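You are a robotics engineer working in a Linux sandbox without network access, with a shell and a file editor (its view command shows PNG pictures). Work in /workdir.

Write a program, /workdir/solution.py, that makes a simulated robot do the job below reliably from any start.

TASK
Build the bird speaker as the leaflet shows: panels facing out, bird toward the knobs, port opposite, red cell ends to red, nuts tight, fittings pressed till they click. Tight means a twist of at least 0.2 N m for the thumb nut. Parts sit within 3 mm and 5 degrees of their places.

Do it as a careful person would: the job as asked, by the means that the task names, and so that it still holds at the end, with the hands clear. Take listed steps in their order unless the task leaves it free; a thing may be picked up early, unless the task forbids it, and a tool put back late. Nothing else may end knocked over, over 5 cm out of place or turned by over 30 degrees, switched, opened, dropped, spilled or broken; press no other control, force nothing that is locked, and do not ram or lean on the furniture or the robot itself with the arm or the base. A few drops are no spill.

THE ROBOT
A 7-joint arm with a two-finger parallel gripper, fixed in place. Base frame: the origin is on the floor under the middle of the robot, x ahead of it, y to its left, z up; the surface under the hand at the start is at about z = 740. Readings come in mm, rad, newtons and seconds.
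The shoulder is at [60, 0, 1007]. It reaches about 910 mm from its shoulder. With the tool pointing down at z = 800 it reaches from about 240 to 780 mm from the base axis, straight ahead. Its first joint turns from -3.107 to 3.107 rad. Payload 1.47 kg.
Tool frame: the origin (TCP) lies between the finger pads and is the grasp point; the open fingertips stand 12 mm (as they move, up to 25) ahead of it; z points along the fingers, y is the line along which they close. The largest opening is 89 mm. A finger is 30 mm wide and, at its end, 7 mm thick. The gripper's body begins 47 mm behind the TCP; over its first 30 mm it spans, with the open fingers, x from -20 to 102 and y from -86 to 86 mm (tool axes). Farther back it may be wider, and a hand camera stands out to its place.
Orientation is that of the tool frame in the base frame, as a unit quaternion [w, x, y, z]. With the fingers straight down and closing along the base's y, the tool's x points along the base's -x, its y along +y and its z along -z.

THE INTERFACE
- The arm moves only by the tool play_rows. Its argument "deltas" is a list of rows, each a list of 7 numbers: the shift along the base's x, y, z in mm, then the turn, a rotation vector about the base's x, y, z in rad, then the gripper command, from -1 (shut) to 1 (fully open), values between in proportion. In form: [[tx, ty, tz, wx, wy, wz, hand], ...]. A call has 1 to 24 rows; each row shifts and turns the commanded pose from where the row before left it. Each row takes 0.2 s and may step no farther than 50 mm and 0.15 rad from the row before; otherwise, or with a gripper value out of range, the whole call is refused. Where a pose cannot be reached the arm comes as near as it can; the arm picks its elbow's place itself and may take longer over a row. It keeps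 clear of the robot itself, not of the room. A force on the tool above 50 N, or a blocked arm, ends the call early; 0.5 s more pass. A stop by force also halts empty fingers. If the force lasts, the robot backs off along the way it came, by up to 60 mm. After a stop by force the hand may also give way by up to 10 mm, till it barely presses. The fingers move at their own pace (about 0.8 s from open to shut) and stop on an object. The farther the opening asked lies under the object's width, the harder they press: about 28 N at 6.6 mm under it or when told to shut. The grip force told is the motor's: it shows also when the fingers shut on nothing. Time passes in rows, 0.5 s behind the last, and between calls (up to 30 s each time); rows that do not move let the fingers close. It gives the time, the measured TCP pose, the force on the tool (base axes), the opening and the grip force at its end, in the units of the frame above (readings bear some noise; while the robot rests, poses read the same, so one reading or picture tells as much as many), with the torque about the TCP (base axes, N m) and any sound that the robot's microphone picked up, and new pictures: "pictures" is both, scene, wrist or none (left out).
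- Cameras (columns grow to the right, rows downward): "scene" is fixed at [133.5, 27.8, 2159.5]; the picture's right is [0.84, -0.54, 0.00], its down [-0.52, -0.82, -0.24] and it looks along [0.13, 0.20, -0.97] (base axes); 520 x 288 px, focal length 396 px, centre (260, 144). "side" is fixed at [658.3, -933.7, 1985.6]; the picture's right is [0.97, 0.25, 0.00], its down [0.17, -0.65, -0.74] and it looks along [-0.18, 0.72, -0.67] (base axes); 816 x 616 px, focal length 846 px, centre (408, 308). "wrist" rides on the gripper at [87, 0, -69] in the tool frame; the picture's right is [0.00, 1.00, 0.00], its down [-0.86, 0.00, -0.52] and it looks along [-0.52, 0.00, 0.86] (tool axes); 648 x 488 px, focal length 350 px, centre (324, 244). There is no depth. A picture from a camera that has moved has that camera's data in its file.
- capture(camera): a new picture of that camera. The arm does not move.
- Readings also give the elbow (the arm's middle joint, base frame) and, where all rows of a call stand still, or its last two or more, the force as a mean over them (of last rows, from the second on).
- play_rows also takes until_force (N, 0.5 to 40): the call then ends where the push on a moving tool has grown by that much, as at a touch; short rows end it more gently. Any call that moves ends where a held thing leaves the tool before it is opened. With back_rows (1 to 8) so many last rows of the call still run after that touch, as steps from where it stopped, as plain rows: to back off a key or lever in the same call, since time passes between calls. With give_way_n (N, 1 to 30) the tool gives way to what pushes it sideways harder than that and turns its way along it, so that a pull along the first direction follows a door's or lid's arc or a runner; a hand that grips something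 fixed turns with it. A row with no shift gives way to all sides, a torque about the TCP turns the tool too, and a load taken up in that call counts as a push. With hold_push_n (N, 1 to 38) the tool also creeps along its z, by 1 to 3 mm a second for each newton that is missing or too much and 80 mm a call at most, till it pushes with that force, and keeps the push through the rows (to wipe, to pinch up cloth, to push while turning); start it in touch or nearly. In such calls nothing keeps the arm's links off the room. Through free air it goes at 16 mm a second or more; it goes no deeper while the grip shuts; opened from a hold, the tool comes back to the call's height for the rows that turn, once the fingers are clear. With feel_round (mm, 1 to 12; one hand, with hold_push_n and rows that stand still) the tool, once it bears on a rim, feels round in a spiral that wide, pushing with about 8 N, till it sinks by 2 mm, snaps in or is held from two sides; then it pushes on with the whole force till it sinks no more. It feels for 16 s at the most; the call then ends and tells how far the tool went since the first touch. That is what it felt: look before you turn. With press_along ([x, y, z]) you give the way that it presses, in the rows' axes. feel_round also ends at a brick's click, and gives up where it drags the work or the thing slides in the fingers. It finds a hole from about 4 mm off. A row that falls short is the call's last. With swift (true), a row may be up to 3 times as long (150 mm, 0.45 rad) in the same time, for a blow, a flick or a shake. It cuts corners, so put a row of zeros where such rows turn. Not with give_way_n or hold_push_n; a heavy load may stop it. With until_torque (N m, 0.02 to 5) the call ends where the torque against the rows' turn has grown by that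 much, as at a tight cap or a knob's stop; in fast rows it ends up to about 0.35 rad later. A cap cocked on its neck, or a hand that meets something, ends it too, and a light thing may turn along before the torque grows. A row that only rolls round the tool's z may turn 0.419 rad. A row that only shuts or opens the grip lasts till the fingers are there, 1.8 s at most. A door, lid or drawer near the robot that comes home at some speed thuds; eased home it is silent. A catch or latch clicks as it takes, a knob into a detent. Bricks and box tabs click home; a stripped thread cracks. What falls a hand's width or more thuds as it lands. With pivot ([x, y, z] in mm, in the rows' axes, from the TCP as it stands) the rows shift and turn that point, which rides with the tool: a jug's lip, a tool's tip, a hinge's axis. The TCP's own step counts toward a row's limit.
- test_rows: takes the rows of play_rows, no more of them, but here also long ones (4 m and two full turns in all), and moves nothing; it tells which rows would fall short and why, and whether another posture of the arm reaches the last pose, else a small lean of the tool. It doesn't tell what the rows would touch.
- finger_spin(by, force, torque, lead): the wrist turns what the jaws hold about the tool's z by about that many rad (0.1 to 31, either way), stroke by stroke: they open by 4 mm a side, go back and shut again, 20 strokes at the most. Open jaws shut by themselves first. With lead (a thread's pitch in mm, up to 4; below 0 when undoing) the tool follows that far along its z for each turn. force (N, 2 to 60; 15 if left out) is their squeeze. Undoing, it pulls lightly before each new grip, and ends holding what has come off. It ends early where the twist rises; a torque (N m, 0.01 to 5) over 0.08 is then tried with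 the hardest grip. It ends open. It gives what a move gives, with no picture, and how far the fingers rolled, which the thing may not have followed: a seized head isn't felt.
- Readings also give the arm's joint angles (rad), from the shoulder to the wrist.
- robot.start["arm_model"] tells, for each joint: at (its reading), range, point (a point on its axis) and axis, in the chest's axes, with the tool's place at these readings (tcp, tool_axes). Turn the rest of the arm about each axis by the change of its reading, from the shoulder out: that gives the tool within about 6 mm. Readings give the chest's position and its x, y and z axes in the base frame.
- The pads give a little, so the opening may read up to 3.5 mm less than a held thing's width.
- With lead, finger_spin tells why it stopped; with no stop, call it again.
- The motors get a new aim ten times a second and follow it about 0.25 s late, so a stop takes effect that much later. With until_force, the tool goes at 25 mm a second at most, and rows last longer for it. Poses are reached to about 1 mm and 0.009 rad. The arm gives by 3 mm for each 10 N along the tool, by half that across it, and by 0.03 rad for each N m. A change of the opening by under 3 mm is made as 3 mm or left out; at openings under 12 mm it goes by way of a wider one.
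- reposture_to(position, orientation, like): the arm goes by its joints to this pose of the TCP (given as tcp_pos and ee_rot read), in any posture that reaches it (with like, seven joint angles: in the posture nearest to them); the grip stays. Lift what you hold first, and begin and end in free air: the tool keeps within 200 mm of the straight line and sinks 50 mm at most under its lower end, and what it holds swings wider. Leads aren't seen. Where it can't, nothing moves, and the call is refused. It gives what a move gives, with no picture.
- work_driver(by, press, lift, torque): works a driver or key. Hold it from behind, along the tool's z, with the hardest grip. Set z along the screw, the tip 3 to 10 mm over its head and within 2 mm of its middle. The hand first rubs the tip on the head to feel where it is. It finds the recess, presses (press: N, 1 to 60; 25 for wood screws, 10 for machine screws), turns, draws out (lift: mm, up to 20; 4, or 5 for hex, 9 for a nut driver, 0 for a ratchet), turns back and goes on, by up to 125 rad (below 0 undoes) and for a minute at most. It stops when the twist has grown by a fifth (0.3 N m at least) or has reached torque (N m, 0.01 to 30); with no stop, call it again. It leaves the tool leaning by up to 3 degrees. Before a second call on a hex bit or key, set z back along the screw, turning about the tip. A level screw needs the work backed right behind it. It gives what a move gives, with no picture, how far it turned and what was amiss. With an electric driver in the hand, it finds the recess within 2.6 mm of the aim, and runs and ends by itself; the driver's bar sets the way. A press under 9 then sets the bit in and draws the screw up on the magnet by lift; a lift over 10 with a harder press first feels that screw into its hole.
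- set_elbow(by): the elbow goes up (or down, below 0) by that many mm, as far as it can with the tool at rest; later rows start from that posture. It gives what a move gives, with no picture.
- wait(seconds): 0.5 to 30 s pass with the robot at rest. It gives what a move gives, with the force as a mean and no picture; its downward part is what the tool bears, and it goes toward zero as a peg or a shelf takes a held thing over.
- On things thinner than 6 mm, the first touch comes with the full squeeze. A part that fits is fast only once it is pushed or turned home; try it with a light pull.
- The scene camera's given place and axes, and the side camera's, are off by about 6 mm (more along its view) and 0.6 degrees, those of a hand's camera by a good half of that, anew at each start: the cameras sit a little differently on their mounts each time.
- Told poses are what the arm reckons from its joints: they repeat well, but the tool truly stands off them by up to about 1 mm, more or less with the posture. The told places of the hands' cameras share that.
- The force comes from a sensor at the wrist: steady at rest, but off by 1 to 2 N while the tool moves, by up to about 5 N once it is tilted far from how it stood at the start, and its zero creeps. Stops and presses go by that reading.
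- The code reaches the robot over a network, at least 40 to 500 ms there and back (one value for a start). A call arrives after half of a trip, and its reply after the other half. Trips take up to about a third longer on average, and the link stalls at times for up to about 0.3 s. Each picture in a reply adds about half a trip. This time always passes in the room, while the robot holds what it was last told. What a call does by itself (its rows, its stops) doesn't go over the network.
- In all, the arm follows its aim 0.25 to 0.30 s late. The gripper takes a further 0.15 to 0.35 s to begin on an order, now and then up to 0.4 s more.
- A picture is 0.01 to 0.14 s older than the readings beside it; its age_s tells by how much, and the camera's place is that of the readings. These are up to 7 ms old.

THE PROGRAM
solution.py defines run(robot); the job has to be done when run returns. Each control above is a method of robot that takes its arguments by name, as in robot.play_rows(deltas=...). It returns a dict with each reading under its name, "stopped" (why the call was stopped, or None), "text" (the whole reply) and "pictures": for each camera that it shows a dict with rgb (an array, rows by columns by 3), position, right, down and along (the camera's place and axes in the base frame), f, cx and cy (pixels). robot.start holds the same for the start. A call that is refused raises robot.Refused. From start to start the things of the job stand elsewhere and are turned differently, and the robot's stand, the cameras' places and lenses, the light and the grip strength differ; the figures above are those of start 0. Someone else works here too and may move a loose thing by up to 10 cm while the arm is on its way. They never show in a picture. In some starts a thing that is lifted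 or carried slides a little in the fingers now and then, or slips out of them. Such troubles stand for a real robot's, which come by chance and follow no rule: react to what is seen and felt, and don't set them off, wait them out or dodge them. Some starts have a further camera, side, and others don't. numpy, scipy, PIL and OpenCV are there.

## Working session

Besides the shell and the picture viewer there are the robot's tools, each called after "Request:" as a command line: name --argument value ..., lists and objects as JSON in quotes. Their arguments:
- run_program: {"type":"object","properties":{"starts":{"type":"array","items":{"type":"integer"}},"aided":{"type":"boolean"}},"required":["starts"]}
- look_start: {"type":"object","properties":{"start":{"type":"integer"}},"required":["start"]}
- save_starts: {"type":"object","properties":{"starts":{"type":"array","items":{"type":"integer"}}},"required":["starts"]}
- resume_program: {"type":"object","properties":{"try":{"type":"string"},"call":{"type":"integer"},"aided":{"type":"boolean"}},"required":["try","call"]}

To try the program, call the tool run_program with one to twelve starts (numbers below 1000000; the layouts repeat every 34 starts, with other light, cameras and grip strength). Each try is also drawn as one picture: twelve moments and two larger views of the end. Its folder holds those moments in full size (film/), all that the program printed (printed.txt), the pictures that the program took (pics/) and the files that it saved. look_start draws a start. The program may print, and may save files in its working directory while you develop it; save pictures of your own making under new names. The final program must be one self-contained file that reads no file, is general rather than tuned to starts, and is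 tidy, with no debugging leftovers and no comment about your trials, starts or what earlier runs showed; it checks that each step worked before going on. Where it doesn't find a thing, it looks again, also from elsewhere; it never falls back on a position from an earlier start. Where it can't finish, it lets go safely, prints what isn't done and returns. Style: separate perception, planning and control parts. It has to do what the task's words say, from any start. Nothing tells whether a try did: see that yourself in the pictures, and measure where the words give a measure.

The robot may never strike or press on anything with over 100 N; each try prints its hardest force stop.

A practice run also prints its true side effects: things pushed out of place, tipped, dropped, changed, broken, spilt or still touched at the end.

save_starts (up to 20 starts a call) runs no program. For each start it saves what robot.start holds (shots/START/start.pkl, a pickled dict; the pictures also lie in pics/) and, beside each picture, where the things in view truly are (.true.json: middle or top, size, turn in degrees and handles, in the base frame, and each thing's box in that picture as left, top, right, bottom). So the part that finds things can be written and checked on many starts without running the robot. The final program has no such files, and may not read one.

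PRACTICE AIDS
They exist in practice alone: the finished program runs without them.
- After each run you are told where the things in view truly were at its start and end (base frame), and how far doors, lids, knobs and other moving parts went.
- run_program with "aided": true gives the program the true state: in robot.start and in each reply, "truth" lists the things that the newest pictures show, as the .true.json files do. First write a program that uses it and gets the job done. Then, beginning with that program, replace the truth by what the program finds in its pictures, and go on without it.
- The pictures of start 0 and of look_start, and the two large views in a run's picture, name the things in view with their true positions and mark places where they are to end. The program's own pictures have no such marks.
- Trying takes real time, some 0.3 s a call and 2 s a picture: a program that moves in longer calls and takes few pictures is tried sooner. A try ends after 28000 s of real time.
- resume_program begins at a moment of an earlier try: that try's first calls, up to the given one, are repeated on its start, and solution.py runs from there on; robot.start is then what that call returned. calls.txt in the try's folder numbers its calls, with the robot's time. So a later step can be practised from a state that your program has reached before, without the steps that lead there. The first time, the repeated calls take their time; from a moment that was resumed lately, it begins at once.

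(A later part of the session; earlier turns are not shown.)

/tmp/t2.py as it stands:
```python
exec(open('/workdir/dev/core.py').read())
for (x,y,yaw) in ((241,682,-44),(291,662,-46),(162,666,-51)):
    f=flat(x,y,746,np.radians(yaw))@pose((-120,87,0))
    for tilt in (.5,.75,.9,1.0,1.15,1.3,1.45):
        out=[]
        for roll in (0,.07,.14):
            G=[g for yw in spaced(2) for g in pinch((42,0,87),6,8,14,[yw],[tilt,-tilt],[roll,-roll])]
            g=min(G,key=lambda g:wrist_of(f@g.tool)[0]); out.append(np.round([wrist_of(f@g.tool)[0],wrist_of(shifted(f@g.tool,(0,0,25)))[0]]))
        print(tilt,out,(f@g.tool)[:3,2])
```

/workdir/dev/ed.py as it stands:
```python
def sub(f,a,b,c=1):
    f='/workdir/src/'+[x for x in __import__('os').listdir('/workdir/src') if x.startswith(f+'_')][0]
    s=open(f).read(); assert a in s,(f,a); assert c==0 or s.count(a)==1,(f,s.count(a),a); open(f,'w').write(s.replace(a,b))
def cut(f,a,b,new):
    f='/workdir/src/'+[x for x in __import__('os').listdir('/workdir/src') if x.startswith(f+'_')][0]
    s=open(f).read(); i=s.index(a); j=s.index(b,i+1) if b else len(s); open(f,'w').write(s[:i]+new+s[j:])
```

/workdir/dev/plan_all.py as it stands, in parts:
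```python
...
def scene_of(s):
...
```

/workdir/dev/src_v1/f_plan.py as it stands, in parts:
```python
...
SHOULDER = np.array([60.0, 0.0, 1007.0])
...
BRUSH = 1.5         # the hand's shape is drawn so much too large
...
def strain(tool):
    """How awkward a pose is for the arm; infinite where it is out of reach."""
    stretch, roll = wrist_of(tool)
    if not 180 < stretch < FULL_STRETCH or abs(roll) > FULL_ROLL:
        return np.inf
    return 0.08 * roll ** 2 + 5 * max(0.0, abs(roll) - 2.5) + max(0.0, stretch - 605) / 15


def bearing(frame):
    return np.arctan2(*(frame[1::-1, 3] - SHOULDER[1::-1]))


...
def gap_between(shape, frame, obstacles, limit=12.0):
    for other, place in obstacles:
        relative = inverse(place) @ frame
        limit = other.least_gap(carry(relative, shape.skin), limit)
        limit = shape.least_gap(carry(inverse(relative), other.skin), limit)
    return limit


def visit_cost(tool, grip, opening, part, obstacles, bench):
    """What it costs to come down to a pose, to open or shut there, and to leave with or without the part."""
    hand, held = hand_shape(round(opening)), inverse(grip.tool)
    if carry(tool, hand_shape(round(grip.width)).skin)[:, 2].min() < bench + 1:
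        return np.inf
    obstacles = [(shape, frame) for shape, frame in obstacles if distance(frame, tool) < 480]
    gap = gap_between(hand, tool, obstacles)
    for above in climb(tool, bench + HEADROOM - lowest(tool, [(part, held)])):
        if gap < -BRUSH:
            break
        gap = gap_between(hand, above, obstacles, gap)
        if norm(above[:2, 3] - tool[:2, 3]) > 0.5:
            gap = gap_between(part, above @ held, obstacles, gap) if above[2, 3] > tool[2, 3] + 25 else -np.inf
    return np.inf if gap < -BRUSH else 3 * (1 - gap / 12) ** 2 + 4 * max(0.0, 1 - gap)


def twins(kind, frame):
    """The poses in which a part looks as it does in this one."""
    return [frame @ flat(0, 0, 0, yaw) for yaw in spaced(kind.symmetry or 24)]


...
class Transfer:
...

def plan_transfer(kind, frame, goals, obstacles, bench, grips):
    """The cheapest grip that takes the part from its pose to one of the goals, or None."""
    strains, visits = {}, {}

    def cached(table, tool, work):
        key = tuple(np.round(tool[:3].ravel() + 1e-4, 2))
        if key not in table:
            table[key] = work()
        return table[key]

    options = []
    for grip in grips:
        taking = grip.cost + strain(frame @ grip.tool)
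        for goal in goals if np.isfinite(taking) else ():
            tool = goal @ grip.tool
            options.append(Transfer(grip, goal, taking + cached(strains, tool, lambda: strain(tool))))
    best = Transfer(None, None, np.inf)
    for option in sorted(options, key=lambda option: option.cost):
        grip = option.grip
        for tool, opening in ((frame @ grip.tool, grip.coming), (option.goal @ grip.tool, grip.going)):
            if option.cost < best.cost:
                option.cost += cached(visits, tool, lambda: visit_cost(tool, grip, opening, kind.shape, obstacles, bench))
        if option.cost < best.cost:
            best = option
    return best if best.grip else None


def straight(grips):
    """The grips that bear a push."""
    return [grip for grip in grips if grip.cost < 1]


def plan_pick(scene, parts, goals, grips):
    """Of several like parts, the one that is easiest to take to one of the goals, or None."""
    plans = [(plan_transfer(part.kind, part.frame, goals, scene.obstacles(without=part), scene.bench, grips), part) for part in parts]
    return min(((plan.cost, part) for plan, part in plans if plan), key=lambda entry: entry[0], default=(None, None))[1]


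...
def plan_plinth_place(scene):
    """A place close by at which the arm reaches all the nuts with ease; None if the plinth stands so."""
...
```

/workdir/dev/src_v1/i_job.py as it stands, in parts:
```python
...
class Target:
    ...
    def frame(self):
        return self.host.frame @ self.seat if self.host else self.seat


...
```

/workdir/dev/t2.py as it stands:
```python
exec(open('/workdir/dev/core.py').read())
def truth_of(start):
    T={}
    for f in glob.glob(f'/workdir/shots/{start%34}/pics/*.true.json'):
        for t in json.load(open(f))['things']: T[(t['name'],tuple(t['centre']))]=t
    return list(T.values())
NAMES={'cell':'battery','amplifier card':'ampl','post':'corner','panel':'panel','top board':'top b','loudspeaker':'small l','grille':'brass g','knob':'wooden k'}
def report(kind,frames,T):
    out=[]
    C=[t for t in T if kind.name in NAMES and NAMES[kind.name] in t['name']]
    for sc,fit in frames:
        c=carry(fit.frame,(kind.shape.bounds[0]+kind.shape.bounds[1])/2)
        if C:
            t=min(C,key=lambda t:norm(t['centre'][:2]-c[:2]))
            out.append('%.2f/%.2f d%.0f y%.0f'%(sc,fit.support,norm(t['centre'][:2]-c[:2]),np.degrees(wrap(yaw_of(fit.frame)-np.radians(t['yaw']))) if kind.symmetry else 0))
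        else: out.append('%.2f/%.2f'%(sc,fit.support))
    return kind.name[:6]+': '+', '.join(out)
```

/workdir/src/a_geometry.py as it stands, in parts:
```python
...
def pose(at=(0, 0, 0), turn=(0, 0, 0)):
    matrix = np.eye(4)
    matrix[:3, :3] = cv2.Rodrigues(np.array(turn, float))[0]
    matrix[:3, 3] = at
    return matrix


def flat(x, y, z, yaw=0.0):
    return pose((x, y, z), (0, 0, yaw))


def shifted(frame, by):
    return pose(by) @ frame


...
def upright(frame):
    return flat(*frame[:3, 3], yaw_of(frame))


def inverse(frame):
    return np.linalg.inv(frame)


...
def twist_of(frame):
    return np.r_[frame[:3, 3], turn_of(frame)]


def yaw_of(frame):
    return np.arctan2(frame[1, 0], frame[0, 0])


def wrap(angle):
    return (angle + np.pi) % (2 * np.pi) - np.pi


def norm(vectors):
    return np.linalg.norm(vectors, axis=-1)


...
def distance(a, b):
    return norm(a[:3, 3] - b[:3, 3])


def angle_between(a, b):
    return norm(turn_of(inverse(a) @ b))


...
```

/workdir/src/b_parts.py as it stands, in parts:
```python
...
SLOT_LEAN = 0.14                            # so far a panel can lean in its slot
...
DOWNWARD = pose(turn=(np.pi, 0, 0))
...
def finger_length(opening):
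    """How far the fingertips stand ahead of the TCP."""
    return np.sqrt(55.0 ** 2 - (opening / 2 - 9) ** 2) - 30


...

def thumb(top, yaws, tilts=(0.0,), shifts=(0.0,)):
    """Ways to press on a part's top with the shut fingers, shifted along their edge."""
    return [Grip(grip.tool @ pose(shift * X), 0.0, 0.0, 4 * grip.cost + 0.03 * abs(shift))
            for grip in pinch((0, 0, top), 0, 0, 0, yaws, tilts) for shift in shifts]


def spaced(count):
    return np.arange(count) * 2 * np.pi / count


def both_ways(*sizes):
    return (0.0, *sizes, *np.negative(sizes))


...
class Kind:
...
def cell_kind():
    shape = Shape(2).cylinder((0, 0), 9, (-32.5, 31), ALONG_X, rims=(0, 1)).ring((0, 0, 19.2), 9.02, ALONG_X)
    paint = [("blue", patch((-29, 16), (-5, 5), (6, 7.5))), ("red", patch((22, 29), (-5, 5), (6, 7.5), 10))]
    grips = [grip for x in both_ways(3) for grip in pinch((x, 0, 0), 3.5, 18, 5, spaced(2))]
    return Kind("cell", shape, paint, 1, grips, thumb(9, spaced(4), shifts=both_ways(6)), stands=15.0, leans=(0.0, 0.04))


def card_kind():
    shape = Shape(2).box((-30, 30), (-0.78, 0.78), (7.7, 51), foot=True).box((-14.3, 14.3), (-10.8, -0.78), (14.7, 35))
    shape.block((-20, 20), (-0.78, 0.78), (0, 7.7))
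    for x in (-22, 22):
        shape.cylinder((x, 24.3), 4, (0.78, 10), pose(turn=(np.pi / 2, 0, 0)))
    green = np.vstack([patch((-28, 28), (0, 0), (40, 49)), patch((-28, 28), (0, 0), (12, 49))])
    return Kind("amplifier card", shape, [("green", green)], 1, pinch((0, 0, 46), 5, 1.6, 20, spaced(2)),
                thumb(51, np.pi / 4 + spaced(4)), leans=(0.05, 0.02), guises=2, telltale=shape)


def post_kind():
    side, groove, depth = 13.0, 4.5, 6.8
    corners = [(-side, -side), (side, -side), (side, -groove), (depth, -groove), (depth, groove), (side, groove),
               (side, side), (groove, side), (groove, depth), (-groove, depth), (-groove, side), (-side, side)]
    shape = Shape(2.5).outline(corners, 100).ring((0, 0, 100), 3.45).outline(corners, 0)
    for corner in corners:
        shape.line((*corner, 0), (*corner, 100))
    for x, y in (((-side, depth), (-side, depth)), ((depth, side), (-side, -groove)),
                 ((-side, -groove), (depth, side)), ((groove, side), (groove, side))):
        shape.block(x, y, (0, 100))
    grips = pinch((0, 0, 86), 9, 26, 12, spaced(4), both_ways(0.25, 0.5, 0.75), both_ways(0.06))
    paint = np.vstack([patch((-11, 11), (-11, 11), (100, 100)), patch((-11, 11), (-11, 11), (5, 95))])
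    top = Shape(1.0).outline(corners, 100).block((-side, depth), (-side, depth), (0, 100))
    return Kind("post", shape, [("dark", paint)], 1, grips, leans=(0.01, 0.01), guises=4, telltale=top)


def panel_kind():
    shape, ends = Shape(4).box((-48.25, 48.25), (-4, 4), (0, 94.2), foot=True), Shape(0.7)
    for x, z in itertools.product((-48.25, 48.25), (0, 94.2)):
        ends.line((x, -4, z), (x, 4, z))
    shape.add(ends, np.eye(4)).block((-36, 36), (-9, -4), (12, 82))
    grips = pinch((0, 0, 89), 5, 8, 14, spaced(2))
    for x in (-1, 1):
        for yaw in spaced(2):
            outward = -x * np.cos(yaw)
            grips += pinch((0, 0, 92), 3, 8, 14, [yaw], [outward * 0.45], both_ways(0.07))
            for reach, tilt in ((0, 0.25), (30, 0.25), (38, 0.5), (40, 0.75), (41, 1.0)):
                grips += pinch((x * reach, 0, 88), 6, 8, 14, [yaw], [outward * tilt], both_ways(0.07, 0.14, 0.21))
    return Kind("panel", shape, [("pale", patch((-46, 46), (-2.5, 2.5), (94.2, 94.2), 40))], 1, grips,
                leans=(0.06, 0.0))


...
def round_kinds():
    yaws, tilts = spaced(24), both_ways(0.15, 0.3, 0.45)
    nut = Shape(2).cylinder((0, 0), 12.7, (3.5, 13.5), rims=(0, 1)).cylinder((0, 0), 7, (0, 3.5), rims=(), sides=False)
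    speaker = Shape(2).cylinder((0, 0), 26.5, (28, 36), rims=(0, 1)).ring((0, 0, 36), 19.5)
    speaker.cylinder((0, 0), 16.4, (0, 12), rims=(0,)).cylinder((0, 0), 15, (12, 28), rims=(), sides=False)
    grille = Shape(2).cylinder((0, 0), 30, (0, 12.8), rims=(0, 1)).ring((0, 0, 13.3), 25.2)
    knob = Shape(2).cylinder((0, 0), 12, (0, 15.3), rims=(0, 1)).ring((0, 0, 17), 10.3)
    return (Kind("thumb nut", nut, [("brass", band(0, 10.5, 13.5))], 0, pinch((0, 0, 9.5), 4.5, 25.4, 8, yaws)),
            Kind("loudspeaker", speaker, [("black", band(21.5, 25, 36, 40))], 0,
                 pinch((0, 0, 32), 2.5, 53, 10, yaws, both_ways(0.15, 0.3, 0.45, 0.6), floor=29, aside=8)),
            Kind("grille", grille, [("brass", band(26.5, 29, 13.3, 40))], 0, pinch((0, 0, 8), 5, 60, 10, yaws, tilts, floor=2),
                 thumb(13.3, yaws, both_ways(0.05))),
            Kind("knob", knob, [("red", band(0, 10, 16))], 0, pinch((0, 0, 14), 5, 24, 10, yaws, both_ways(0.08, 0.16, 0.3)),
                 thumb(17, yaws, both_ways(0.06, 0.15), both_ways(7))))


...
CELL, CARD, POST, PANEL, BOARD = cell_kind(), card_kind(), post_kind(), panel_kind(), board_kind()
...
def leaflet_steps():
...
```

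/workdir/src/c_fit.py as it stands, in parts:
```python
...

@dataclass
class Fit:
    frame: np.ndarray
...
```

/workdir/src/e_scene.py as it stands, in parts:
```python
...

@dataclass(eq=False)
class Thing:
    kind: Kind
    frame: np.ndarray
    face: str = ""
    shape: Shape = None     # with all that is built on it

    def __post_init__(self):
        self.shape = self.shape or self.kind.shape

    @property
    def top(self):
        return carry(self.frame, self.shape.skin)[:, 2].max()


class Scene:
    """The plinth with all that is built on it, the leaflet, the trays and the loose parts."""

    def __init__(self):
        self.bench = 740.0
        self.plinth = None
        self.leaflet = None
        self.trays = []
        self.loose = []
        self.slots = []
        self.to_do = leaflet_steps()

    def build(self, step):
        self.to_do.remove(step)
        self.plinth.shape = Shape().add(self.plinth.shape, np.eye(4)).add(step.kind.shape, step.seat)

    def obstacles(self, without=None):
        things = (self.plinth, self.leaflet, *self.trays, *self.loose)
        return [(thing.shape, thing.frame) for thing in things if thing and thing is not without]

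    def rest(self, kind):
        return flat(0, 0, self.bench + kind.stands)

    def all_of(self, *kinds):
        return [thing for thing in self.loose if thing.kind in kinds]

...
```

```bash
cd /workdir; cat dev/plan_all.py; cat dev/core.py; cat dev/ed.py; ls shots | tr '\n' ' '
```

```text
exec(open('/workdir/dev/t2.py').read())
LEAF={19:(547,454,-49),2:(539,631,-41),3:(368,575,-43),0:(443,562,-40),5:(416,657,-44),12:(474,480,-44),7:(645,594,-45),9:(438,512,-37)}
def scene_of(s):
    T=truth_of(s); S=Scene(); g=lambda n:[t for t in T if n in t['name']]
    P=g('plinth')[0]; S.plinth=Thing(PLINTH,flat(*P['centre'][:2],740,np.radians(P['yaw']))@flat(0,23.5,0))
    B=g('top b')[0]; B=flat(*B['centre'][:2],740,np.radians(B['yaw']))
    for k,xy in ((BOARD,[(0,0)]),(CELL,[(40,-98),(40,-132)]),(SPEAKER,[(115,37)]),(GRILLE,[(117,-37)]),(NUT,[(73,-167),(28,-167),(-17,-167),(-62,-167)]),(KNOB,[(124,-157),(124,-105)]),(CARD,[(-43,-107)])):
        S.loose+=[Thing(k,B@flat(*p,k.stands)) for p in xy]
    for t in g('corner'): S.loose.append(Thing(POST,flat(*t['centre'][:2],746,np.radians(t['yaw']))))
    for t in g('panel'): S.loose.append(Thing(PANEL,flat(*t['centre'][:2],746,np.radians(t['yaw']))@flat(0,2,0),t['name'].split()[0]))
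    if s in LEAF: S.leaflet=Thing(LEAFLET,flat(*LEAF[s][:2],740,np.radians(LEAF[s][2])))
    else: S.leaflet=Thing(LEAFLET,flat(*S.plinth.frame[:2,3],740,-np.pi/4)@flat(0,150,0))
    return S
if __name__=='__main__':
  for s in range(20)[int(sys.argv[1])::2]:
    S=scene_of(s); L=[]; t0=time.time()
    for step in leaflet_steps():
        goals=twins(step.kind,S.plinth.frame@step.seat); best=None
        for part in [t for t in S.all_of(step.kind) if t.face==step.face]:
            p=plan_transfer(part.kind,part.frame,goals,S.obstacles(without=part),740,straight(part.kind.grips) if part.kind is PANEL else part.kind.grips)
            if p and (best is None or p.cost<best[0].cost): best=(p,part)
        tag=''
        if best is None and step.kind is PANEL:
            part=min([t for t in S.all_of(step.kind) if t.face==step.face],key=lambda t:norm(t.frame[:2,3]-SHOULDER[:2]))
            slots=[f@flat(0,0,0,y) for f in S.slots for y in spaced(2) if plan_transfer(PANEL,f@flat(0,0,0,y),goals,S.obstacles(without=part),740,straight(PANEL.grips))]
            p=plan_transfer(PANEL,part.frame,slots,S.obstacles(without=part),740,PANEL.grips)
            if p: best=(p,part); tag='R'
        if best is None: L.append(step.name[:3]+'!!!'); part=[t for t in S.all_of(step.kind) if t.face==step.face][0]
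        else:
            p,part=best; L.append(tag+'%.0f'%p.cost+('t%.1f'%(p.grip.cost/3) if p.grip.cost else ''))
        if step.kind is PANEL: S.slots.append(part.frame)
        S.loose.remove(part); S.build(step)
    print(s,'c',*L[:2],'k',L[2],'P',*L[3:7],'pan',*L[7:11],'b',L[11],'n',*L[12:16],'s',L[16],'g',L[17],'kn',*L[18:],'%.0fs'%(time.time()-t0),flush=True)
import sys,pickle,glob,time
for f in sorted(glob.glob('/workdir/src/[a-y]_*.py')): exec(compile(open(f).read(),f,'exec'))
def note(*a): print(*a) if VERBOSE else None
def show(*a): pass
trace=show; VERBOSE=False
import os; os.system('rm -f /workdir/v/m.png')
np.set_printoptions(suppress=True,linewidth=200,precision=3)
def load(run): return pickle.load(open(f'/workdir/runs/{run}/log.pkl','rb'))
def truth(L):
    T={}
    for e in L:
        for t in e['truth'] or []: T[(t['name'],tuple(t['centre']))]=t
    return list(T.values())
def mkview(pic,w,mount):
    v=View(pic,w,mount); v.rgb=pic['rgb']; return v
def views(L,name,mount): return [mkview(e['pic'],e['w'],mount) for e in L if e['name']==name]
def overlay(view,items,s=3,others=(),crop=True,pad=25):
    im=cv2.resize(view.rgb,None,fx=s,fy=s,interpolation=cv2.INTER_CUBIC); A=[]
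    for shape,frame in items:
        P,T=visible_edges(view,shape,frame,[o for o in list(items)+list(others) if o[1] is not frame])
        if not len(P): continue
        uv=(view.project(carry(frame,P))+.5)*s-.5; A.append(uv); k=2 if s>1.4 else 1
        for u,v in uv: im[int(round(v)):int(round(v))+k,int(round(u)):int(round(u))+k]=(0,255,0)
    if crop and A:
        A=np.vstack(A); lo=np.maximum(A.min(0)-pad,0).astype(int); hi=(A.max(0)+pad).astype(int); im=im[lo[1]:hi[1],lo[0]:hi[0]]
    return im
def save(ims,fn='/workdir/v/m.png',W=1950):
    x=y=h=0; pos=[]
    for i in ims:
        if x+i.shape[1]>W and x: x=0;y+=h;h=0
        pos.append((x,y)); x+=i.shape[1]+2; h=max(h,i.shape[0]+2)
    C=np.zeros((y+h,max(p[0]+i.shape[1] for p,i in zip(pos,ims)),3),np.uint8)
    for (x,y),i in zip(pos,ims): C[y:y+i.shape[0],x:x+i.shape[1]]=i
    cv2.imwrite(fn,C[...,::-1])
import json
class Run:
    def __init__(s,name):
        s.d=sorted(glob.glob(f'/workdir/runs/{name}*'))[0]; s.w=pickle.load(open(s.d+'/widths.pkl','rb'))
        fs=sorted(glob.glob(s.d+'/pics/*_wrist.png'),key=lambda f:int(f.split('/')[-1].split('_')[0]))
        s.f=dict(zip(s.w,fs[len(fs)-len(s.w):]))
        try: s.states=pickle.load(open(s.d+'/states.pkl','rb')); s.mount=s.states[0]['mount'].copy()
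        except Exception: s.states=[]; s.mount=np.eye(4)
        s.truth=[]
        for l in open(s.d+'/replies.txt'):
            if "[('" in l: s.truth.append((int(l.split()[0]),eval(l[l.index("[('"):])))
    def view(s,n):
        p=json.load(open(s.f[n][:-3]+'json')); p['rgb']=cv2.imread(s.f[n])[...,::-1].copy(); v=mkview(p,s.w[n],s.mount); v.call=n; return v
def gam(im,g=.6): return (255*(im/255.)**g).astype(np.uint8)
def zoom(im,s): return cv2.resize(im,None,fx=s,fy=s,interpolation=cv2.INTER_CUBIC)
K={k.name:k for k in (*PARTS,TRAY,SLOT,PLINTH,LEAFLET)}
def scene_at(R,built):
    st=[s for s in R.states if s['built']==built][0]; S=Scene(); th=lambda d: d and Thing(**dict(d,kind=K[d['kind']]))
    S.bench=st['bench']; S.plinth=th(st['plinth']); S.leaflet=th(st['leaflet'])
    for k in ('loose','trays','slots'): setattr(S,k,[th(d) for d in st[k]])
    for s in S.to_do[:built]: S.build(s)
    return S
def sub(f,a,b,c=1):
    f='/workdir/src/'+[x for x in __import__('os').listdir('/workdir/src') if x.startswith(f+'_')][0]
    s=open(f).read(); assert a in s,(f,a); assert c==0 or s.count(a)==1,(f,s.count(a),a); open(f,'w').write(s.replace(a,b))
def cut(f,a,b,new):
    f='/workdir/src/'+[x for x in __import__('os').listdir('/workdir/src') if x.startswith(f+'_')][0]
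    s=open(f).read(); i=s.index(a); j=s.index(b,i+1) if b else len(s); open(f,'w').write(s[:i]+new+s[j:])
0 1 10 11 12 13 14 15 16 17 18 19 2 3 4 5 6 7 8 9 
```

```bash
cd /workdir; cat dev/lg.sh; ls; ls tries 2>/dev/null | tail -12; for r in 2 3 6; do grep -h "seated" $(ls -d */019_start$r)/log.txt | awk '{printf "%s/%s ", $3, $4}'; echo; done
```

```text
#!/bin/bash
# lg.sh RUN FROM TO : compact log
awk -v a=${2:-0} -v b=${3:-99999} '$1>=a && $1<=b' /workdir/runs/$1*/log.txt | grep -v "^[0-9]* found" | sed -e "s/stopped in row [0-9]*: the force on the tool changed by as much as was asked.*/TOUCH/; s/ None \[\]//; s/'mean force: [^']*',* *//; s/  */ /g; s/clicks /c/; s/, / /g" | cut -c1-${W:-210}
dev
pics
runs
shots
solution.py
src
start0
v
0.69/0.91 0.68/0.91 0.72/0.91 0.70/0.19 0.66/0.34 0.62/0.84 0.61/0.47 0.88/0.85 0.86/0.89 0.77/0.69 0.85/0.75 0.88/0.74 0.77/0.90 0.62/0.91 0.75/0.91 0.78/0.91 0.82/0.91 0.78/0.91 0.73/0.89 0.66/0.91 0.67/0.91 
0.74/0.62 0.75/0.66 0.75/0.91 0.71/0.43 0.65/0.70 0.70/0.44 0.63/0.49 0.88/0.86 0.87/0.78 0.88/0.86 0.88/0.84 0.87/0.76 0.75/0.84 0.77/0.85 0.77/0.91 0.74/0.91 0.84/0.90 0.80/0.90 0.77/0.88 0.64/0.91 0.63/0.91 0.67/0.91 0.61/0.90 
0.69/0.89 0.70/0.91 0.33/0.61 0.69/0.77 0.71/0.44 0.66/0.48 0.66/0.19 0.67/0.65 0.87/0.89 0.88/0.71 0.88/0.72 0.85/0.62 0.85/0.78 0.74/0.91 0.79/0.91 0.74/0.43 0.59/0.91 0.83/0.87 0.81/0.91 0.78/0.88 0.56/0.91 0.55/0.91 0.56/0.88 0.53/0.91 
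```

```bash
cd /workdir; cat > /tmp/e1.py <<'EOF'
exec(open('/workdir/dev/ed.py').read())
# ---- grips
cut('b','@dataclass\nclass Grip:','def thumb(','''@dataclass(eq=False)
class Grip:
    tool: np.ndarray    # the tool's pose in the part's frame
    width: float
    room: float         # how much wider the fingers come
    cost: float
    tip: float = 0.0    # the open fingers first tip the part by so much about its foot

    @property
    def coming(self):
        return self.width + self.room

    @property
    def going(self):
        return self.width + 0.65 * self.room

    def shutting(self, frame):
        """The tool's pose as it shuts on a part that has stood at this pose."""
        return frame @ pose(turn=self.tip * X) @ self.tool

    def entry(self, frame):
        """The tool's pose as it comes down round a part."""
        return shifted(self.shutting(frame), (frame @ self.tool - self.shutting(frame))[:3, 3])


def pinch(point, bite, width, room, yaws, tilts=(0.0,), floor=-np.inf, aside=0.0, cost=0.0):
    """Grips from above about a point that lies bite behind the fingertips, which stay over the floor.

    They tilt about the line along which the fingers close. With aside the point
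    lies that far from the pads' middle, toward their lower corner."""
    grips = []
    for yaw, tilt in itertools.product(yaws, tilts):
        height = max(point[2], floor + bite * np.cos(tilt) + (15.5 - aside) * abs(np.sin(tilt)))
        back = pose((aside * np.sign(tilt), 0, bite - finger_length(width)))
        tool = flat(*point[:2], height, yaw) @ DOWNWARD @ pose(turn=tilt * Y) @ back
        grips.append(Grip(tool, width, room, cost + 3 * abs(tilt)))
    return grips


def tipping(grips, *angles):
    return [replace(grip, tip=tip, cost=grip.cost + 20 * abs(tip)) for grip in grips for tip in both_ways(*angles)]


''')
sub('b','''    grips = [grip for x in both_ways(3) for grip in pinch((x, 0, 0), 3.5, 18, 5, spaced(2))]
''','''    grips = [grip for x in both_ways(3) for bite in (6, 3.5)
             for grip in pinch((x, 0, 0), bite, 18, 5, spaced(2), cost=0.5 * (6 - bite))]
''')
sub('b','pinch((0, 0, 46), 5, 1.6, 20, spaced(2))','pinch((0, 0, 46), 8, 1.6, 20, spaced(2))')
sub('b','both_ways(0.25, 0.5, 0.75), both_ways(0.06))','both_ways(0.25, 0.5, 0.75))')
cut('b','    grips = pinch((0, 0, 89), 5, 8, 14, spaced(2))','    return Kind("panel"','''    grips = pinch((0, 0, 89), 5, 8, 14, spaced(2))
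    for x, yaw in itertools.product((-1, 1), spaced(2)):
        outward = -x * np.cos(yaw)
        grips += pinch((0, 0, 92), 3, 8, 14, [yaw], [outward * 0.45])
        for reach, tilt in ((0, 0.25), (30, 0.25), (38, 0.5), (40, 0.75), (41, 1.0)):
            grips += pinch((x * reach, 0, 88), 6, 8, 14, [yaw], [outward * tilt], cost=0.02 * reach)
''')
sub('b','''(94.2, 94.2), 40))], 1, grips,
                leans=(0.06, 0.0))''','''(94.2, 94.2), 40))], 1,
                tipping(grips, 0.06, 0.12, 0.18, 0.24), leans=(0.06, 0.0))''')
sub('b','0, pinch((0, 0, 9.5), 4.5, 25.4, 8, yaws)),','0, pinch((0, 0, 9.5), 7, 25.4, 8, yaws)),')
sub('b','''0, pinch((0, 0, 14), 5, 24, 10, yaws, both_ways(0.08, 0.16, 0.3)),''','''0, pinch((0, 0, 12), 8, 24, 10, yaws)
                 + pinch((0, 0, 14), 5, 24, 10, yaws, both_ways(0.08, 0.16, 0.3), cost=1.0),''')
# ---- planning
cut('f','        if norm(above[:2, 3] - tool[:2, 3]) > 0.5:','    return np.inf if gap','''        if norm(above[:2, 3] - tool[:2, 3]) > 0.5:
            free = above[2, 3] > tool[2, 3] + 25
            gap = min(gap, gap_between(part, above @ held, obstacles) - 2 * BRUSH) if free else -np.inf
''')
cut('f','def plan_transfer','def plan_pick','''def plan_transfer(kind, frame, goals, obstacles, bench, grips):
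    """The cheapest grip that takes the part from its pose to one of the goals, or None."""
    strains, visits = {}, {}

    def cached(table, tool, work, *details):
        key = tuple(np.round(tool[:3].ravel() + 1e-4, 2))
        if key not in table:
            table[key] = work(tool, *details)
        return table[key]

    options = []
    for grip in grips:
        if grip.tip and abs((frame @ pose(turn=grip.tip * X))[2, 1]) > SLOT_LEAN:
            continue
        taking = grip.cost + max(strain(grip.entry(frame)), strain(grip.shutting(frame)))
        if np.isfinite(taking):
            options += [Transfer(grip, goal, taking + cached(strains, goal @ grip.tool, strain)) for goal in goals]
    best = Transfer(None, None, np.inf)
    for option in sorted(options, key=lambda option: option.cost):
        grip = option.grip
        for tools, opening in (([option.goal @ grip.tool], grip.going), ([grip.entry(frame), grip.shutting(frame)], grip.coming)):
            if option.cost < best.cost:
                option.cost += max(cached(visits, tool, visit_cost, grip, opening, kind.shape, obstacles, bench) for tool in tools)
        if option.cost < best.cost:
            best = option
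    return best if best.grip else None


def straight(grips):
    """The grips that bear a push."""
    return [grip for grip in grips if norm(grip.tool[:2, 3]) < 5 and grip.tool[2, 2] < -0.95]


''')
EOF
python3 /tmp/e1.py; head -30 dev/t2.py; cat > dev/pa.py <<'EOF'
exec(open('/workdir/dev/plan_all.py').read().split("if __name__")[0])
def desc(p): 
    g=p.grip; t=np.arccos(-g.tool[2,2])
    return '%.0f'%p.cost+('t%.1f'%t if t>.01 else '')+('r%.2f'%g.tip if g.tip else '')+('*' if g.cost>3*t+20*abs(g.tip)+.01 else '')
LEAN=float(os.environ.get('LEAN',0))
for s in range(20)[int(sys.argv[1])::2]:
    S=scene_of(s); L=[]; t0=time.time()
    for p in S.all_of(PANEL):
        sg=np.sign(p.frame[:2,1]@(p.frame[:2,3]-SHOULDER[:2])); p.frame=p.frame@pose(turn=-sg*LEAN*X)
    g=plan_plinth_place(S); mv=''
    if g is not None: mv='mv%.0f,%.2f'%(distance(g,S.plinth.frame),angle_between(g,S.plinth.frame)); S.plinth.frame=g
    for step in leaflet_steps():
        goals=twins(step.kind,S.plinth.frame@step.seat); best=None
        for part in [t for t in S.all_of(step.kind) if t.face==step.face]:
            p=plan_transfer(part.kind,part.frame,goals,S.obstacles(without=part),740,straight(part.kind.grips) if part.kind is PANEL else part.kind.grips)
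            if p and (best is None or p.cost<best[0].cost): best=(p,part)
        tag=''
        if step.kind is PANEL and (best is None or best[0].cost>8):
            if best: tag='('+desc(best[0])+')'
            part=min([t for t in S.all_of(step.kind) if t.face==step.face],key=lambda t:norm(t.frame[:2,3]-SHOULDER[:2]))
            slots=[f@flat(0,0,0,y) for f in S.slots for y in spaced(2) if plan_transfer(PANEL,f@flat(0,0,0,y),goals,S.obstacles(without=part),740,straight(PANEL.grips))]
            p=plan_transfer(PANEL,part.frame,slots,S.obstacles(without=part),740,PANEL.grips)
            if p: best=(p,part); tag+='P'
            else:
                p=plan_transfer(PANEL,part.frame,goals,S.obstacles(without=part),740,PANEL.grips)
                if p: best=(p,part); tag+='D'
        if best is None: L.append(step.name[:3]+'!!!'); part=[t for t in S.all_of(step.kind) if t.face==step.face][0]
        else:
            p,part=best; L.append(tag+desc(p))
        if step.kind is PANEL: S.slots.append(upright(part.frame))
        S.loose.remove(part); S.build(step)
    print(s,mv,'c',*L[:2],'k',L[2],'P',*L[3:7],'pan',*L[7:11],'b',L[11],'n',*L[12:16],'s',L[16],'g',L[17],'kn',*L[18:],'%.0fs'%(time.time()-t0),flush=True)
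EOF
(python3 dev/pa.py 0 > /tmp/p0 & python3 dev/pa.py 1 > /tmp/p1; wait); sort -n /tmp/p0 /tmp/p1
```

```text
exec(open('/workdir/dev/core.py').read())
def truth_of(start):
    T={}
    for f in glob.glob(f'/workdir/shots/{start%34}/pics/*.true.json'):
        for t in json.load(open(f))['things']: T[(t['name'],tuple(t['centre']))]=t
    return list(T.values())
NAMES={'cell':'battery','amplifier card':'ampl','post':'corner','panel':'panel','top board':'top b','loudspeaker':'small l','grille':'brass g','knob':'wooden k'}
def report(kind,frames,T):
    out=[]
    C=[t for t in T if kind.name in NAMES and NAMES[kind.name] in t['name']]
    for sc,fit in frames:
        c=carry(fit.frame,(kind.shape.bounds[0]+kind.shape.bounds[1])/2)
        if C:
            t=min(C,key=lambda t:norm(t['centre'][:2]-c[:2]))
            out.append('%.2f/%.2f d%.0f y%.0f'%(sc,fit.support,norm(t['centre'][:2]-c[:2]),np.degrees(wrap(yaw_of(fit.frame)-np.radians(t['yaw']))) if kind.symmetry else 0))
        else: out.append('%.2f/%.2f'%(sc,fit.support))
    return kind.name[:6]+': '+', '.join(out)Traceback (most recent call last):
  File "/workdir/dev/pa.py", line 31, in <module>
    S.loose.remove(part); S.build(step)
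                          ~~~~~~~^^^^^^
  File "/workdir/src/e_scene.py", line 39, in build
    self.to_do.remove(step)
    ~~~~~~~~~~~~~~~~~^^^^^^
ValueError: list.remove(x): x not in list
Traceback (most recent call last):
  File "/workdir/dev/pa.py", line 31, in <module>
    S.loose.remove(part); S.build(step)
                          ~~~~~~~^^^^^^
  File "/workdir/src/e_scene.py", line 39, in build
    self.to_do.remove(step)
    ~~~~~~~~~~~~~~~~~^^^^^^
ValueError: list.remove(x): x not in list
```

```bash
cd /workdir; sed -i 's/for step in leaflet_steps():/for step in list(S.to_do):/' dev/pa.py; (python3 dev/pa.py 0 > /tmp/p0 & python3 dev/pa.py 1 > /tmp/p1; wait); sort -n /tmp/p0 /tmp/p1
```

```text
0  c 4 12* k 1 P 0 0 0 1 pan 0 0 0 1t0.3 b 0 n 2 2 2 2 s 2 g 1 kn 2t0.2* 2t0.2* 13s
1  c 4 12* k 0 P 0 0 0 0 pan 0 0 0 2t0.3 b 0 n 2 2 2 2 s 2 g 1 kn 2t0.2* 2t0.2* 14s
2 mv40,0.36 c 4 12* k 1 P 0 0 1 1t0.3 pan 1t0.3 6t0.3r0.12 P6t0.8* ros!!! b 0 n 2 2 2 2 s 3t0.3 g 1 kn 3t0.3* 3t0.3* 14s
3  c 3 12* k 0 P 0 0 0 1 pan 0 1 0 3t0.3 b 0 n 2 2 2 2 s 2 g 1 kn 2t0.2* 2t0.2* 13s
4  c 3 12* k 1 P 0 0 1t0.3 3t0.3 pan 0 3t0.3 3t0.3 P4t0.8* b 0 n 2 2 2 2 s 2 g 1 kn 2t0.2* 2t0.2* 15s
5 mv30,0.00 c 4 12* k 0 P 0 0 2t0.3 1t0.3 pan 1 3t0.3 3t0.3 P4t0.8* b 0 n 2 2 2 2 s 2 g 1 kn 2t0.2* 2t0.2* 15s
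6  c 4 12* k 1 P 0 0 0 3t0.3 pan 0 1t0.3 3t0.3 P4t1.0* b 0 n 2 2 2 2 s 4t0.5 g 2 kn 14* 2t0.1* 12s
7 mv20,0.00 c 3 12* k 0 P 0 0 1t0.3 1 pan 1t0.3 (19t0.3r0.12)P3t0.5* P7t0.8r0.06* ros!!! b 0 n 2 2 2 2 s 4t0.5 g 2t0.2 kn 2t0.2* 2t0.2* 11s
8  c 4 12* k 0 P 0 0 0 2 pan 0 1 1t0.3 5t0.3r0.06 b 0 n 2 2 2 2 s 3t0.2 g 1 kn 2t0.2* 2t0.2* 12s
9  c 4 12* k 0 P 0 0 0 0 pan 0 0 0 3t0.3 b 0 n 2 2 2 2 s 2 g 1 kn 2t0.2* 2t0.2* 11s
10  c 4 12* k 0 P 0 0 0 0 pan 0 2t0.3 4t0.3r0.06 P5t1.0* b 0 n 2 2 2 2 s 3t0.3 g 1 kn 2t0.2* 2t0.2* 13s
11  c 4 12* k 1 P 0 0 0 0 pan 0 1 1t0.3 4t0.3r0.06 b 0 n 2 2 2 2 s 2 g 1 kn 3t0.2* 4t0.3* 14s
12  c 3 12* k 0 P 0 0 0 0 pan 0 0 0 1t0.3 b 0 n 2 2 2 2 s 2 g 1 kn 2t0.2* 2t0.2* 11s
13  c 3 12* k 0 P 0 0 0 0 pan 0 1t0.3 1 4t0.3 b 0 n 2 2 2 2 s 2 g 1 kn 3* 4* 13s
14  c 3 12* k 0 P 0 1 1 1t0.3 pan 0 2t0.3 3t0.3 P4t0.8* b 0 n 2 2 2 2 s 2 g 1 kn 2t0.2* 12t0.1* 14s
15  c 4 12* k 1 P 0 1 1t0.3 7t0.8 pan 1 3t0.3 4t0.3r0.06 P5t1.0* b 0 n 2 2 2 2 s 2 g 1 kn 2t0.2* 2t0.2* 13s
16  c 4 12* k 0 P 0 0 0 0 pan 0 1t0.3 1t0.3 5t0.3r0.06 b 0 n 2 2 2 2 s 3t0.2 g 1 kn 2t0.2* 2t0.2* 11s
17  c 4 12* k 0 P 0 0 0 1 pan 0 1t0.3 1t0.3 P3t0.8* b 0 n 2 2 2 2 s 2 g 1 kn 2t0.2* 2t0.2* 14s
18  c 3 12* k 0 P 0 0 1t0.3 2t0.3 pan 0 3t0.3 4t0.3r0.06 P5t1.0* b 0 n 2 2 2 2 s 3 g 1 kn 3* 15* 16s
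19  c 4 12* k 1 P 0 0 0 0 pan 0 0 0 0 b 0 n 2 2 2 2 s 3t0.2 g 1 kn 2t0.1* 2t0.2* 13s
```

```bash
cd /workdir; cat > /tmp/q.py <<'EOF'
exec(open('/workdir/dev/plan_all.py').read().split("if __name__")[0])
for s in range(20):
    S=scene_of(s)
    print(s,'plinth r%.0f'%norm(S.plinth.frame[:2,3]-SHOULDER[:2]),' | '.join('%s r%.0f a%.0f'%(p.face[:3],norm(p.frame[:2,3]-SHOULDER[:2]),np.degrees(wrap(2*(yaw_of(p.frame)-bearing(p.frame)))/2)) for p in S.all_of(PANEL)), ' posts',*['%.0f'%norm(p.frame[:2,3]-SHOULDER[:2]) for p in S.all_of(POST)])
S=scene_of(2); P=S.all_of(PANEL)
for p in S.all_of(PANEL,POST): print(p.face,twist_of(inverse(P[0].frame)@p.frame))
EOF
python3 /tmp/q.py; grep -h -E "plan|=====" runs/019_start2/log.txt | sed -n '14,28p'
```

```text
0 plinth r462 bir r634 a49 | por r568 a59 | ros r705 a54 | ros r641 a63  posts 583 585 530 461
1 plinth r466 bir r675 a41 | por r593 a49 | ros r736 a47 | ros r659 a54  posts 638 587 592 495
2 plinth r654 bir r769 a53 | por r707 a61 | ros r842 a57 | ros r782 a64  posts 711 670 634 600
3 plinth r436 bir r674 a43 | por r595 a51 | ros r737 a48 | ros r664 a56  posts 634 657 592 495
4 plinth r520 bir r748 a42 | por r666 a49 | ros r810 a47 | ros r732 a53  posts 708 734 612 568
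5 plinth r621 bir r758 a41 | por r675 a48 | ros r820 a45 | ros r741 a52  posts 720 676 719 578
6 plinth r570 bir r719 a51 | por r653 a59 | ros r790 a55 | ros r727 a63  posts 666 720 645 547
7 plinth r627 bir r759 a55 | por r703 a63 | ros r835 a59 | ros r780 a66  posts 698 649 685 594
8 plinth r527 bir r677 a55 | por r621 a64 | ros r752 a59 | ros r697 a67  posts 617 653 607 512
9 plinth r486 bir r677 a41 | por r596 a49 | ros r739 a47 | ros r662 a54  posts 639 589 634 497
10 plinth r573 bir r731 a51 | por r668 a60 | ros r804 a55 | ros r743 a63  posts 676 634 634 561
11 plinth r567 bir r681 a49 | por r612 a57 | ros r750 a53 | ros r684 a61  posts 631 593 545 507
12 plinth r405 bir r621 a51 | por r557 a61 | ros r693 a55 | ros r632 a64  posts 567 524 526 450
13 plinth r517 bir r689 a43 | por r610 a51 | ros r753 a48 | ros r678 a56  posts 648 600 622 510
14 plinth r520 bir r733 a46 | por r661 a54 | ros r801 a51 | ros r732 a58  posts 687 641 672 558
15 plinth r549 bir r747 a47 | por r675 a55 | ros r815 a51 | ros r746 a59  posts 698 796 678 571
16 plinth r588 bir r685 a49 | por r619 a58 | ros r756 a54 | ros r692 a62  posts 633 643 578 513
17 plinth r510 bir r709 a47 | por r637 a56 | ros r776 a52 | ros r709 a59  posts 661 681 572 533
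18 plinth r577 bir r747 a47 | por r675 a55 | ros r815 a51 | ros r746 a59  posts 698 730 610 571
19 plinth r490 bir r590 a54 | por r533 a64 | ros r664 a58 | ros r609 a68  posts 532 566 486 423
 [ -30.032 -101.9      0.       0.       0.       0.   ]
 [  30.075 -102.242    0.       0.       0.       1.571]
 [  88.768 -102.559    0.       0.       0.       1.571]
 [ 148.875 -102.901    0.       0.       0.       0.   ]
bird [0. 0. 0. 0. 0. 0.]
port [119.594   4.277   0.      0.      0.      0.   ]
rosette [ 0.141 89.107  0.     0.     0.     0.   ]
rosette [120.355  88.423   0.      0.      0.      0.   ]
175 plan 0.82 0.75
201 ===== 7 port panel t 482.90
206 plan 1.65 0.75
228 ===== 8 bird panel t 544.10
230 plan 1.86 1.50
248 plan 1.26 0.75
271 ===== 9 rosette panel t 628.20
272 plan 5.53 3.00
274 plan 2.19 1.50
301 plan 1.80 0.00
303 plan 0.88 0.00
367 ===== 10 rosette panel t 869.20
368 plan 9.05 6.45
376 plan 4.39 2.25
399 plan 0.87 0.75
```

```bash
cd /workdir; cat > /tmp/e2.py <<'EOF'
exec(open('/workdir/dev/ed.py').read())
cut('b','    tip: float = 0.0 ','def pinch(','''    tip: float = 0.0    # as they shut, the fingers tip the part by so much about its foot

    @property
    def coming(self):
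        return self.width + self.room + 170 * abs(self.tip)

    @property
    def going(self):
        return self.width + 0.65 * self.room

    def tipped(self, frame):
        return frame @ pose(turn=self.tip * X)

    def taking(self, frame):
        """The tool's pose as it takes a part that stands at this pose."""
        return self.tipped(frame) @ self.tool


''')
sub('b','cost=grip.cost + 20 * abs(tip))','cost=grip.cost + 12 * abs(tip))')
sub('b','tipping(grips, 0.06, 0.12, 0.18, 0.24)','tipping(grips, 0.06, 0.12, 0.18, 0.24, 0.3)')
sub('b','''0, pinch((0, 0, 12), 8, 24, 10, yaws)
                 + pinch((0, 0, 14), 5, 24, 10, yaws, both_ways(0.08, 0.16, 0.3), cost=1.0),''','''0,
                 [grip for bite in (9, 5) for grip in pinch((0, 0, 14), bite, 24, 10, yaws, both_ways(0.08, 0.16, 0.3), floor=2.5, cost=0.3 * (9 - bite))],''')
cut('f','        if grip.tip and abs(','        if np.isfinite(taking):','''        overlean = max(abs(grip.tipped(frame)[2, 1]) - SLOT_LEAN + 0.02, 0.0) if grip.tip else 0.0
        taking = grip.cost + 80 * overlean + strain(grip.taking(frame)) if overlean < 0.13 else np.inf
''')
cut('f','        for tools, opening in (([option.goal','        if option.cost < best.cost:\n            best = option','''        for tool, opening in ((grip.taking(frame), grip.coming), (option.goal @ grip.tool, grip.going)):
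            if option.cost < best.cost:
                option.cost += cached(visits, tool, visit_cost, grip, opening, kind.shape, obstacles, bench)
''')
EOF
python3 /tmp/e2.py; sed -i 's/20\*abs(g.tip)/12*abs(g.tip)/' dev/pa.py; export LEAN=0.14; (python3 dev/pa.py 0 > /tmp/p0 & python3 dev/pa.py 1 > /tmp/p1; wait); sort -n /tmp/p0 /tmp/p1 | sed 's/c .* k . P/P/; s/ b 0 n.* kn/ kn/'
```

```text
0  P 0 0 0 0 pan 0 0 1t0.3 3t0.3r0.12 kn 2t0.2 2t0.2 22s
1  P 0 0 0 0 pan 0 1t0.3 1t0.3 4t0.3r0.18 kn 2t0.2 2t0.2 29s
2 mv40,0.36 P 0 0 1 1t0.3 pan 3t0.3r0.18 6t0.3r0.24 P7t0.5r0.24 P10t1.0r0.24* kn 3t0.3 3t0.3 27s
3  P 0 0 0 0 pan 0 1t0.3 1t0.3 4t0.3r0.24 kn 2t0.2 2t0.2 23s
4  P 0 0 1t0.3 1t0.3 pan 1t0.3 4t0.3r0.24 4t0.3r0.18 P5t1.0r0.06* kn 2t0.2 2t0.2 25s
5 mv30,0.00 P 0 0 2t0.3 1t0.3 pan 2t0.3 5t0.3r0.24 4t0.3r0.24 P5t1.0r0.06* kn 2t0.2 2t0.2 26s
6  P 0 0 0 4t0.3 pan 1t0.3 3t0.3r0.18 4t0.3r0.24 (10t0.3r0.30)P6t0.8r0.18* kn 12t0.1 2t0.1* 28s
7 mv20,0.00 P 0 0 1t0.3 1 pan 3t0.3r0.12 (19t0.3r0.24)P5t0.5r0.24 (10t0.3r0.30)P7t0.5r0.24 P12t0.8r0.30* kn 2t0.2 2t0.2 22s
8  P 0 0 0 0 pan 1 2t0.3r0.06 3r0.24 5t0.3r0.24 kn 2t0.2 2t0.2 24s
9  P 0 0 0 0 pan 0 1t0.3 1t0.3 4t0.3r0.24 kn 2t0.2 2t0.2 25s
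10  P 0 0 0 0 pan 2t0.3 4t0.3r0.18 5t0.3r0.24 P6t0.8r0.24* kn 2t0.2 2t0.2 26s
11  P 0 0 0 0 pan 0 1t0.3 2t0.3r0.06 4t0.3r0.24 kn 3t0.3 3t0.3 32s
12  P 0 0 0 0 pan 0 0 1 2t0.3r0.06 kn 2t0.2 2t0.2 22s
13  P 0 0 0 0 pan 0 2t0.3 2t0.3r0.06 5t0.3r0.24 kn 3* 4* 30s
14  P 0 1 0 1t0.3 pan 1t0.3 4t0.3r0.18 4t0.3r0.24 P6t1.0r0.06* kn 2t0.2 12t0.1* 28s
15  P 0 1 1t0.3 19t0.8 pan 2t0.3 4t0.3r0.24 5t0.3r0.24 P6t0.8r0.24* kn 2t0.2 2t0.2 28s
16  P 0 0 0 0 pan 0 2t0.3r0.06 2t0.3r0.12 5t0.3r0.24 kn 2t0.2 2t0.2 22s
17  P 0 0 0 1 pan 1 2t0.3r0.12 3t0.3r0.18 6t0.3r0.24 kn 2t0.2 2t0.2 28s
18  P 0 0 1t0.3 1t0.3 pan 2t0.3 4t0.3r0.24 4t0.3r0.24 P6t0.8r0.24* kn 3* 15* 27s
19  P 0 0 0 0 pan 0 0 0 1t0.3 kn 2t0.2 2t0.2 16s
```

```bash
cd /workdir; cat > /tmp/q.py <<'EOF'
exec(open('/workdir/dev/plan_all.py').read().split("if __name__")[0])
S=scene_of(15)
P=sorted(S.all_of(POST),key=lambda t:norm(t.frame[:2,3]-SHOULDER[:2]))
for p in S.all_of(PANEL,POST): print(p.face,twist_of(inverse(S.all_of(PANEL)[0].frame)@p.frame))
for p in P[:3]: S.loose.remove(p)
for st in S.to_do[3:7]:
    pl=plan_transfer(POST,P[3].frame,[S.plinth.frame@st.seat],S.obstacles(without=P[3]),740,POST.grips); g=pl.grip
    print(pl.cost,g.cost,strain(g.taking(P[3].frame)),strain(pl.goal@g.tool),visit_cost(g.taking(P[3].frame),g,g.coming,POST.shape,S.obstacles(without=P[3]),740),visit_cost(pl.goal@g.tool,g,g.going,POST.shape,S.obstacles(without=P[3]),740))
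EOF
python3 /tmp/q.py
```

```text
 [ -29.698 -102.409    0.       0.       0.       0.   ]
 [-16.971  50.326   0.      0.      0.      2.915]
 [ 50.205 -47.962   0.      0.      0.     -0.052]
 [ 149.907 -102.409    0.       0.       0.       0.   ]
bird [0. 0. 0. 0. 0. 0.]
port [120.208   4.243   0.      0.      0.      0.   ]
rosette [ 0.    89.095  0.     0.     0.     0.   ]
rosette [120.208  89.095   0.      0.      0.      0.   ]
5.901199440974913 1.5 1.6259124686569917 0.49209749821498044 2.28318947410294 0.0
5.475500538933224 1.5 1.6259124686569917 0.06639859617329208 2.28318947410294 0.0
5.6018670333564655 1.5 1.6259124686569917 0.19276509059653354 2.28318947410294 0.0
6.831728165232131 2.25 2.2576972867659597 0.19985082940265145 1.1777738574977823 0.9464061915657378
```

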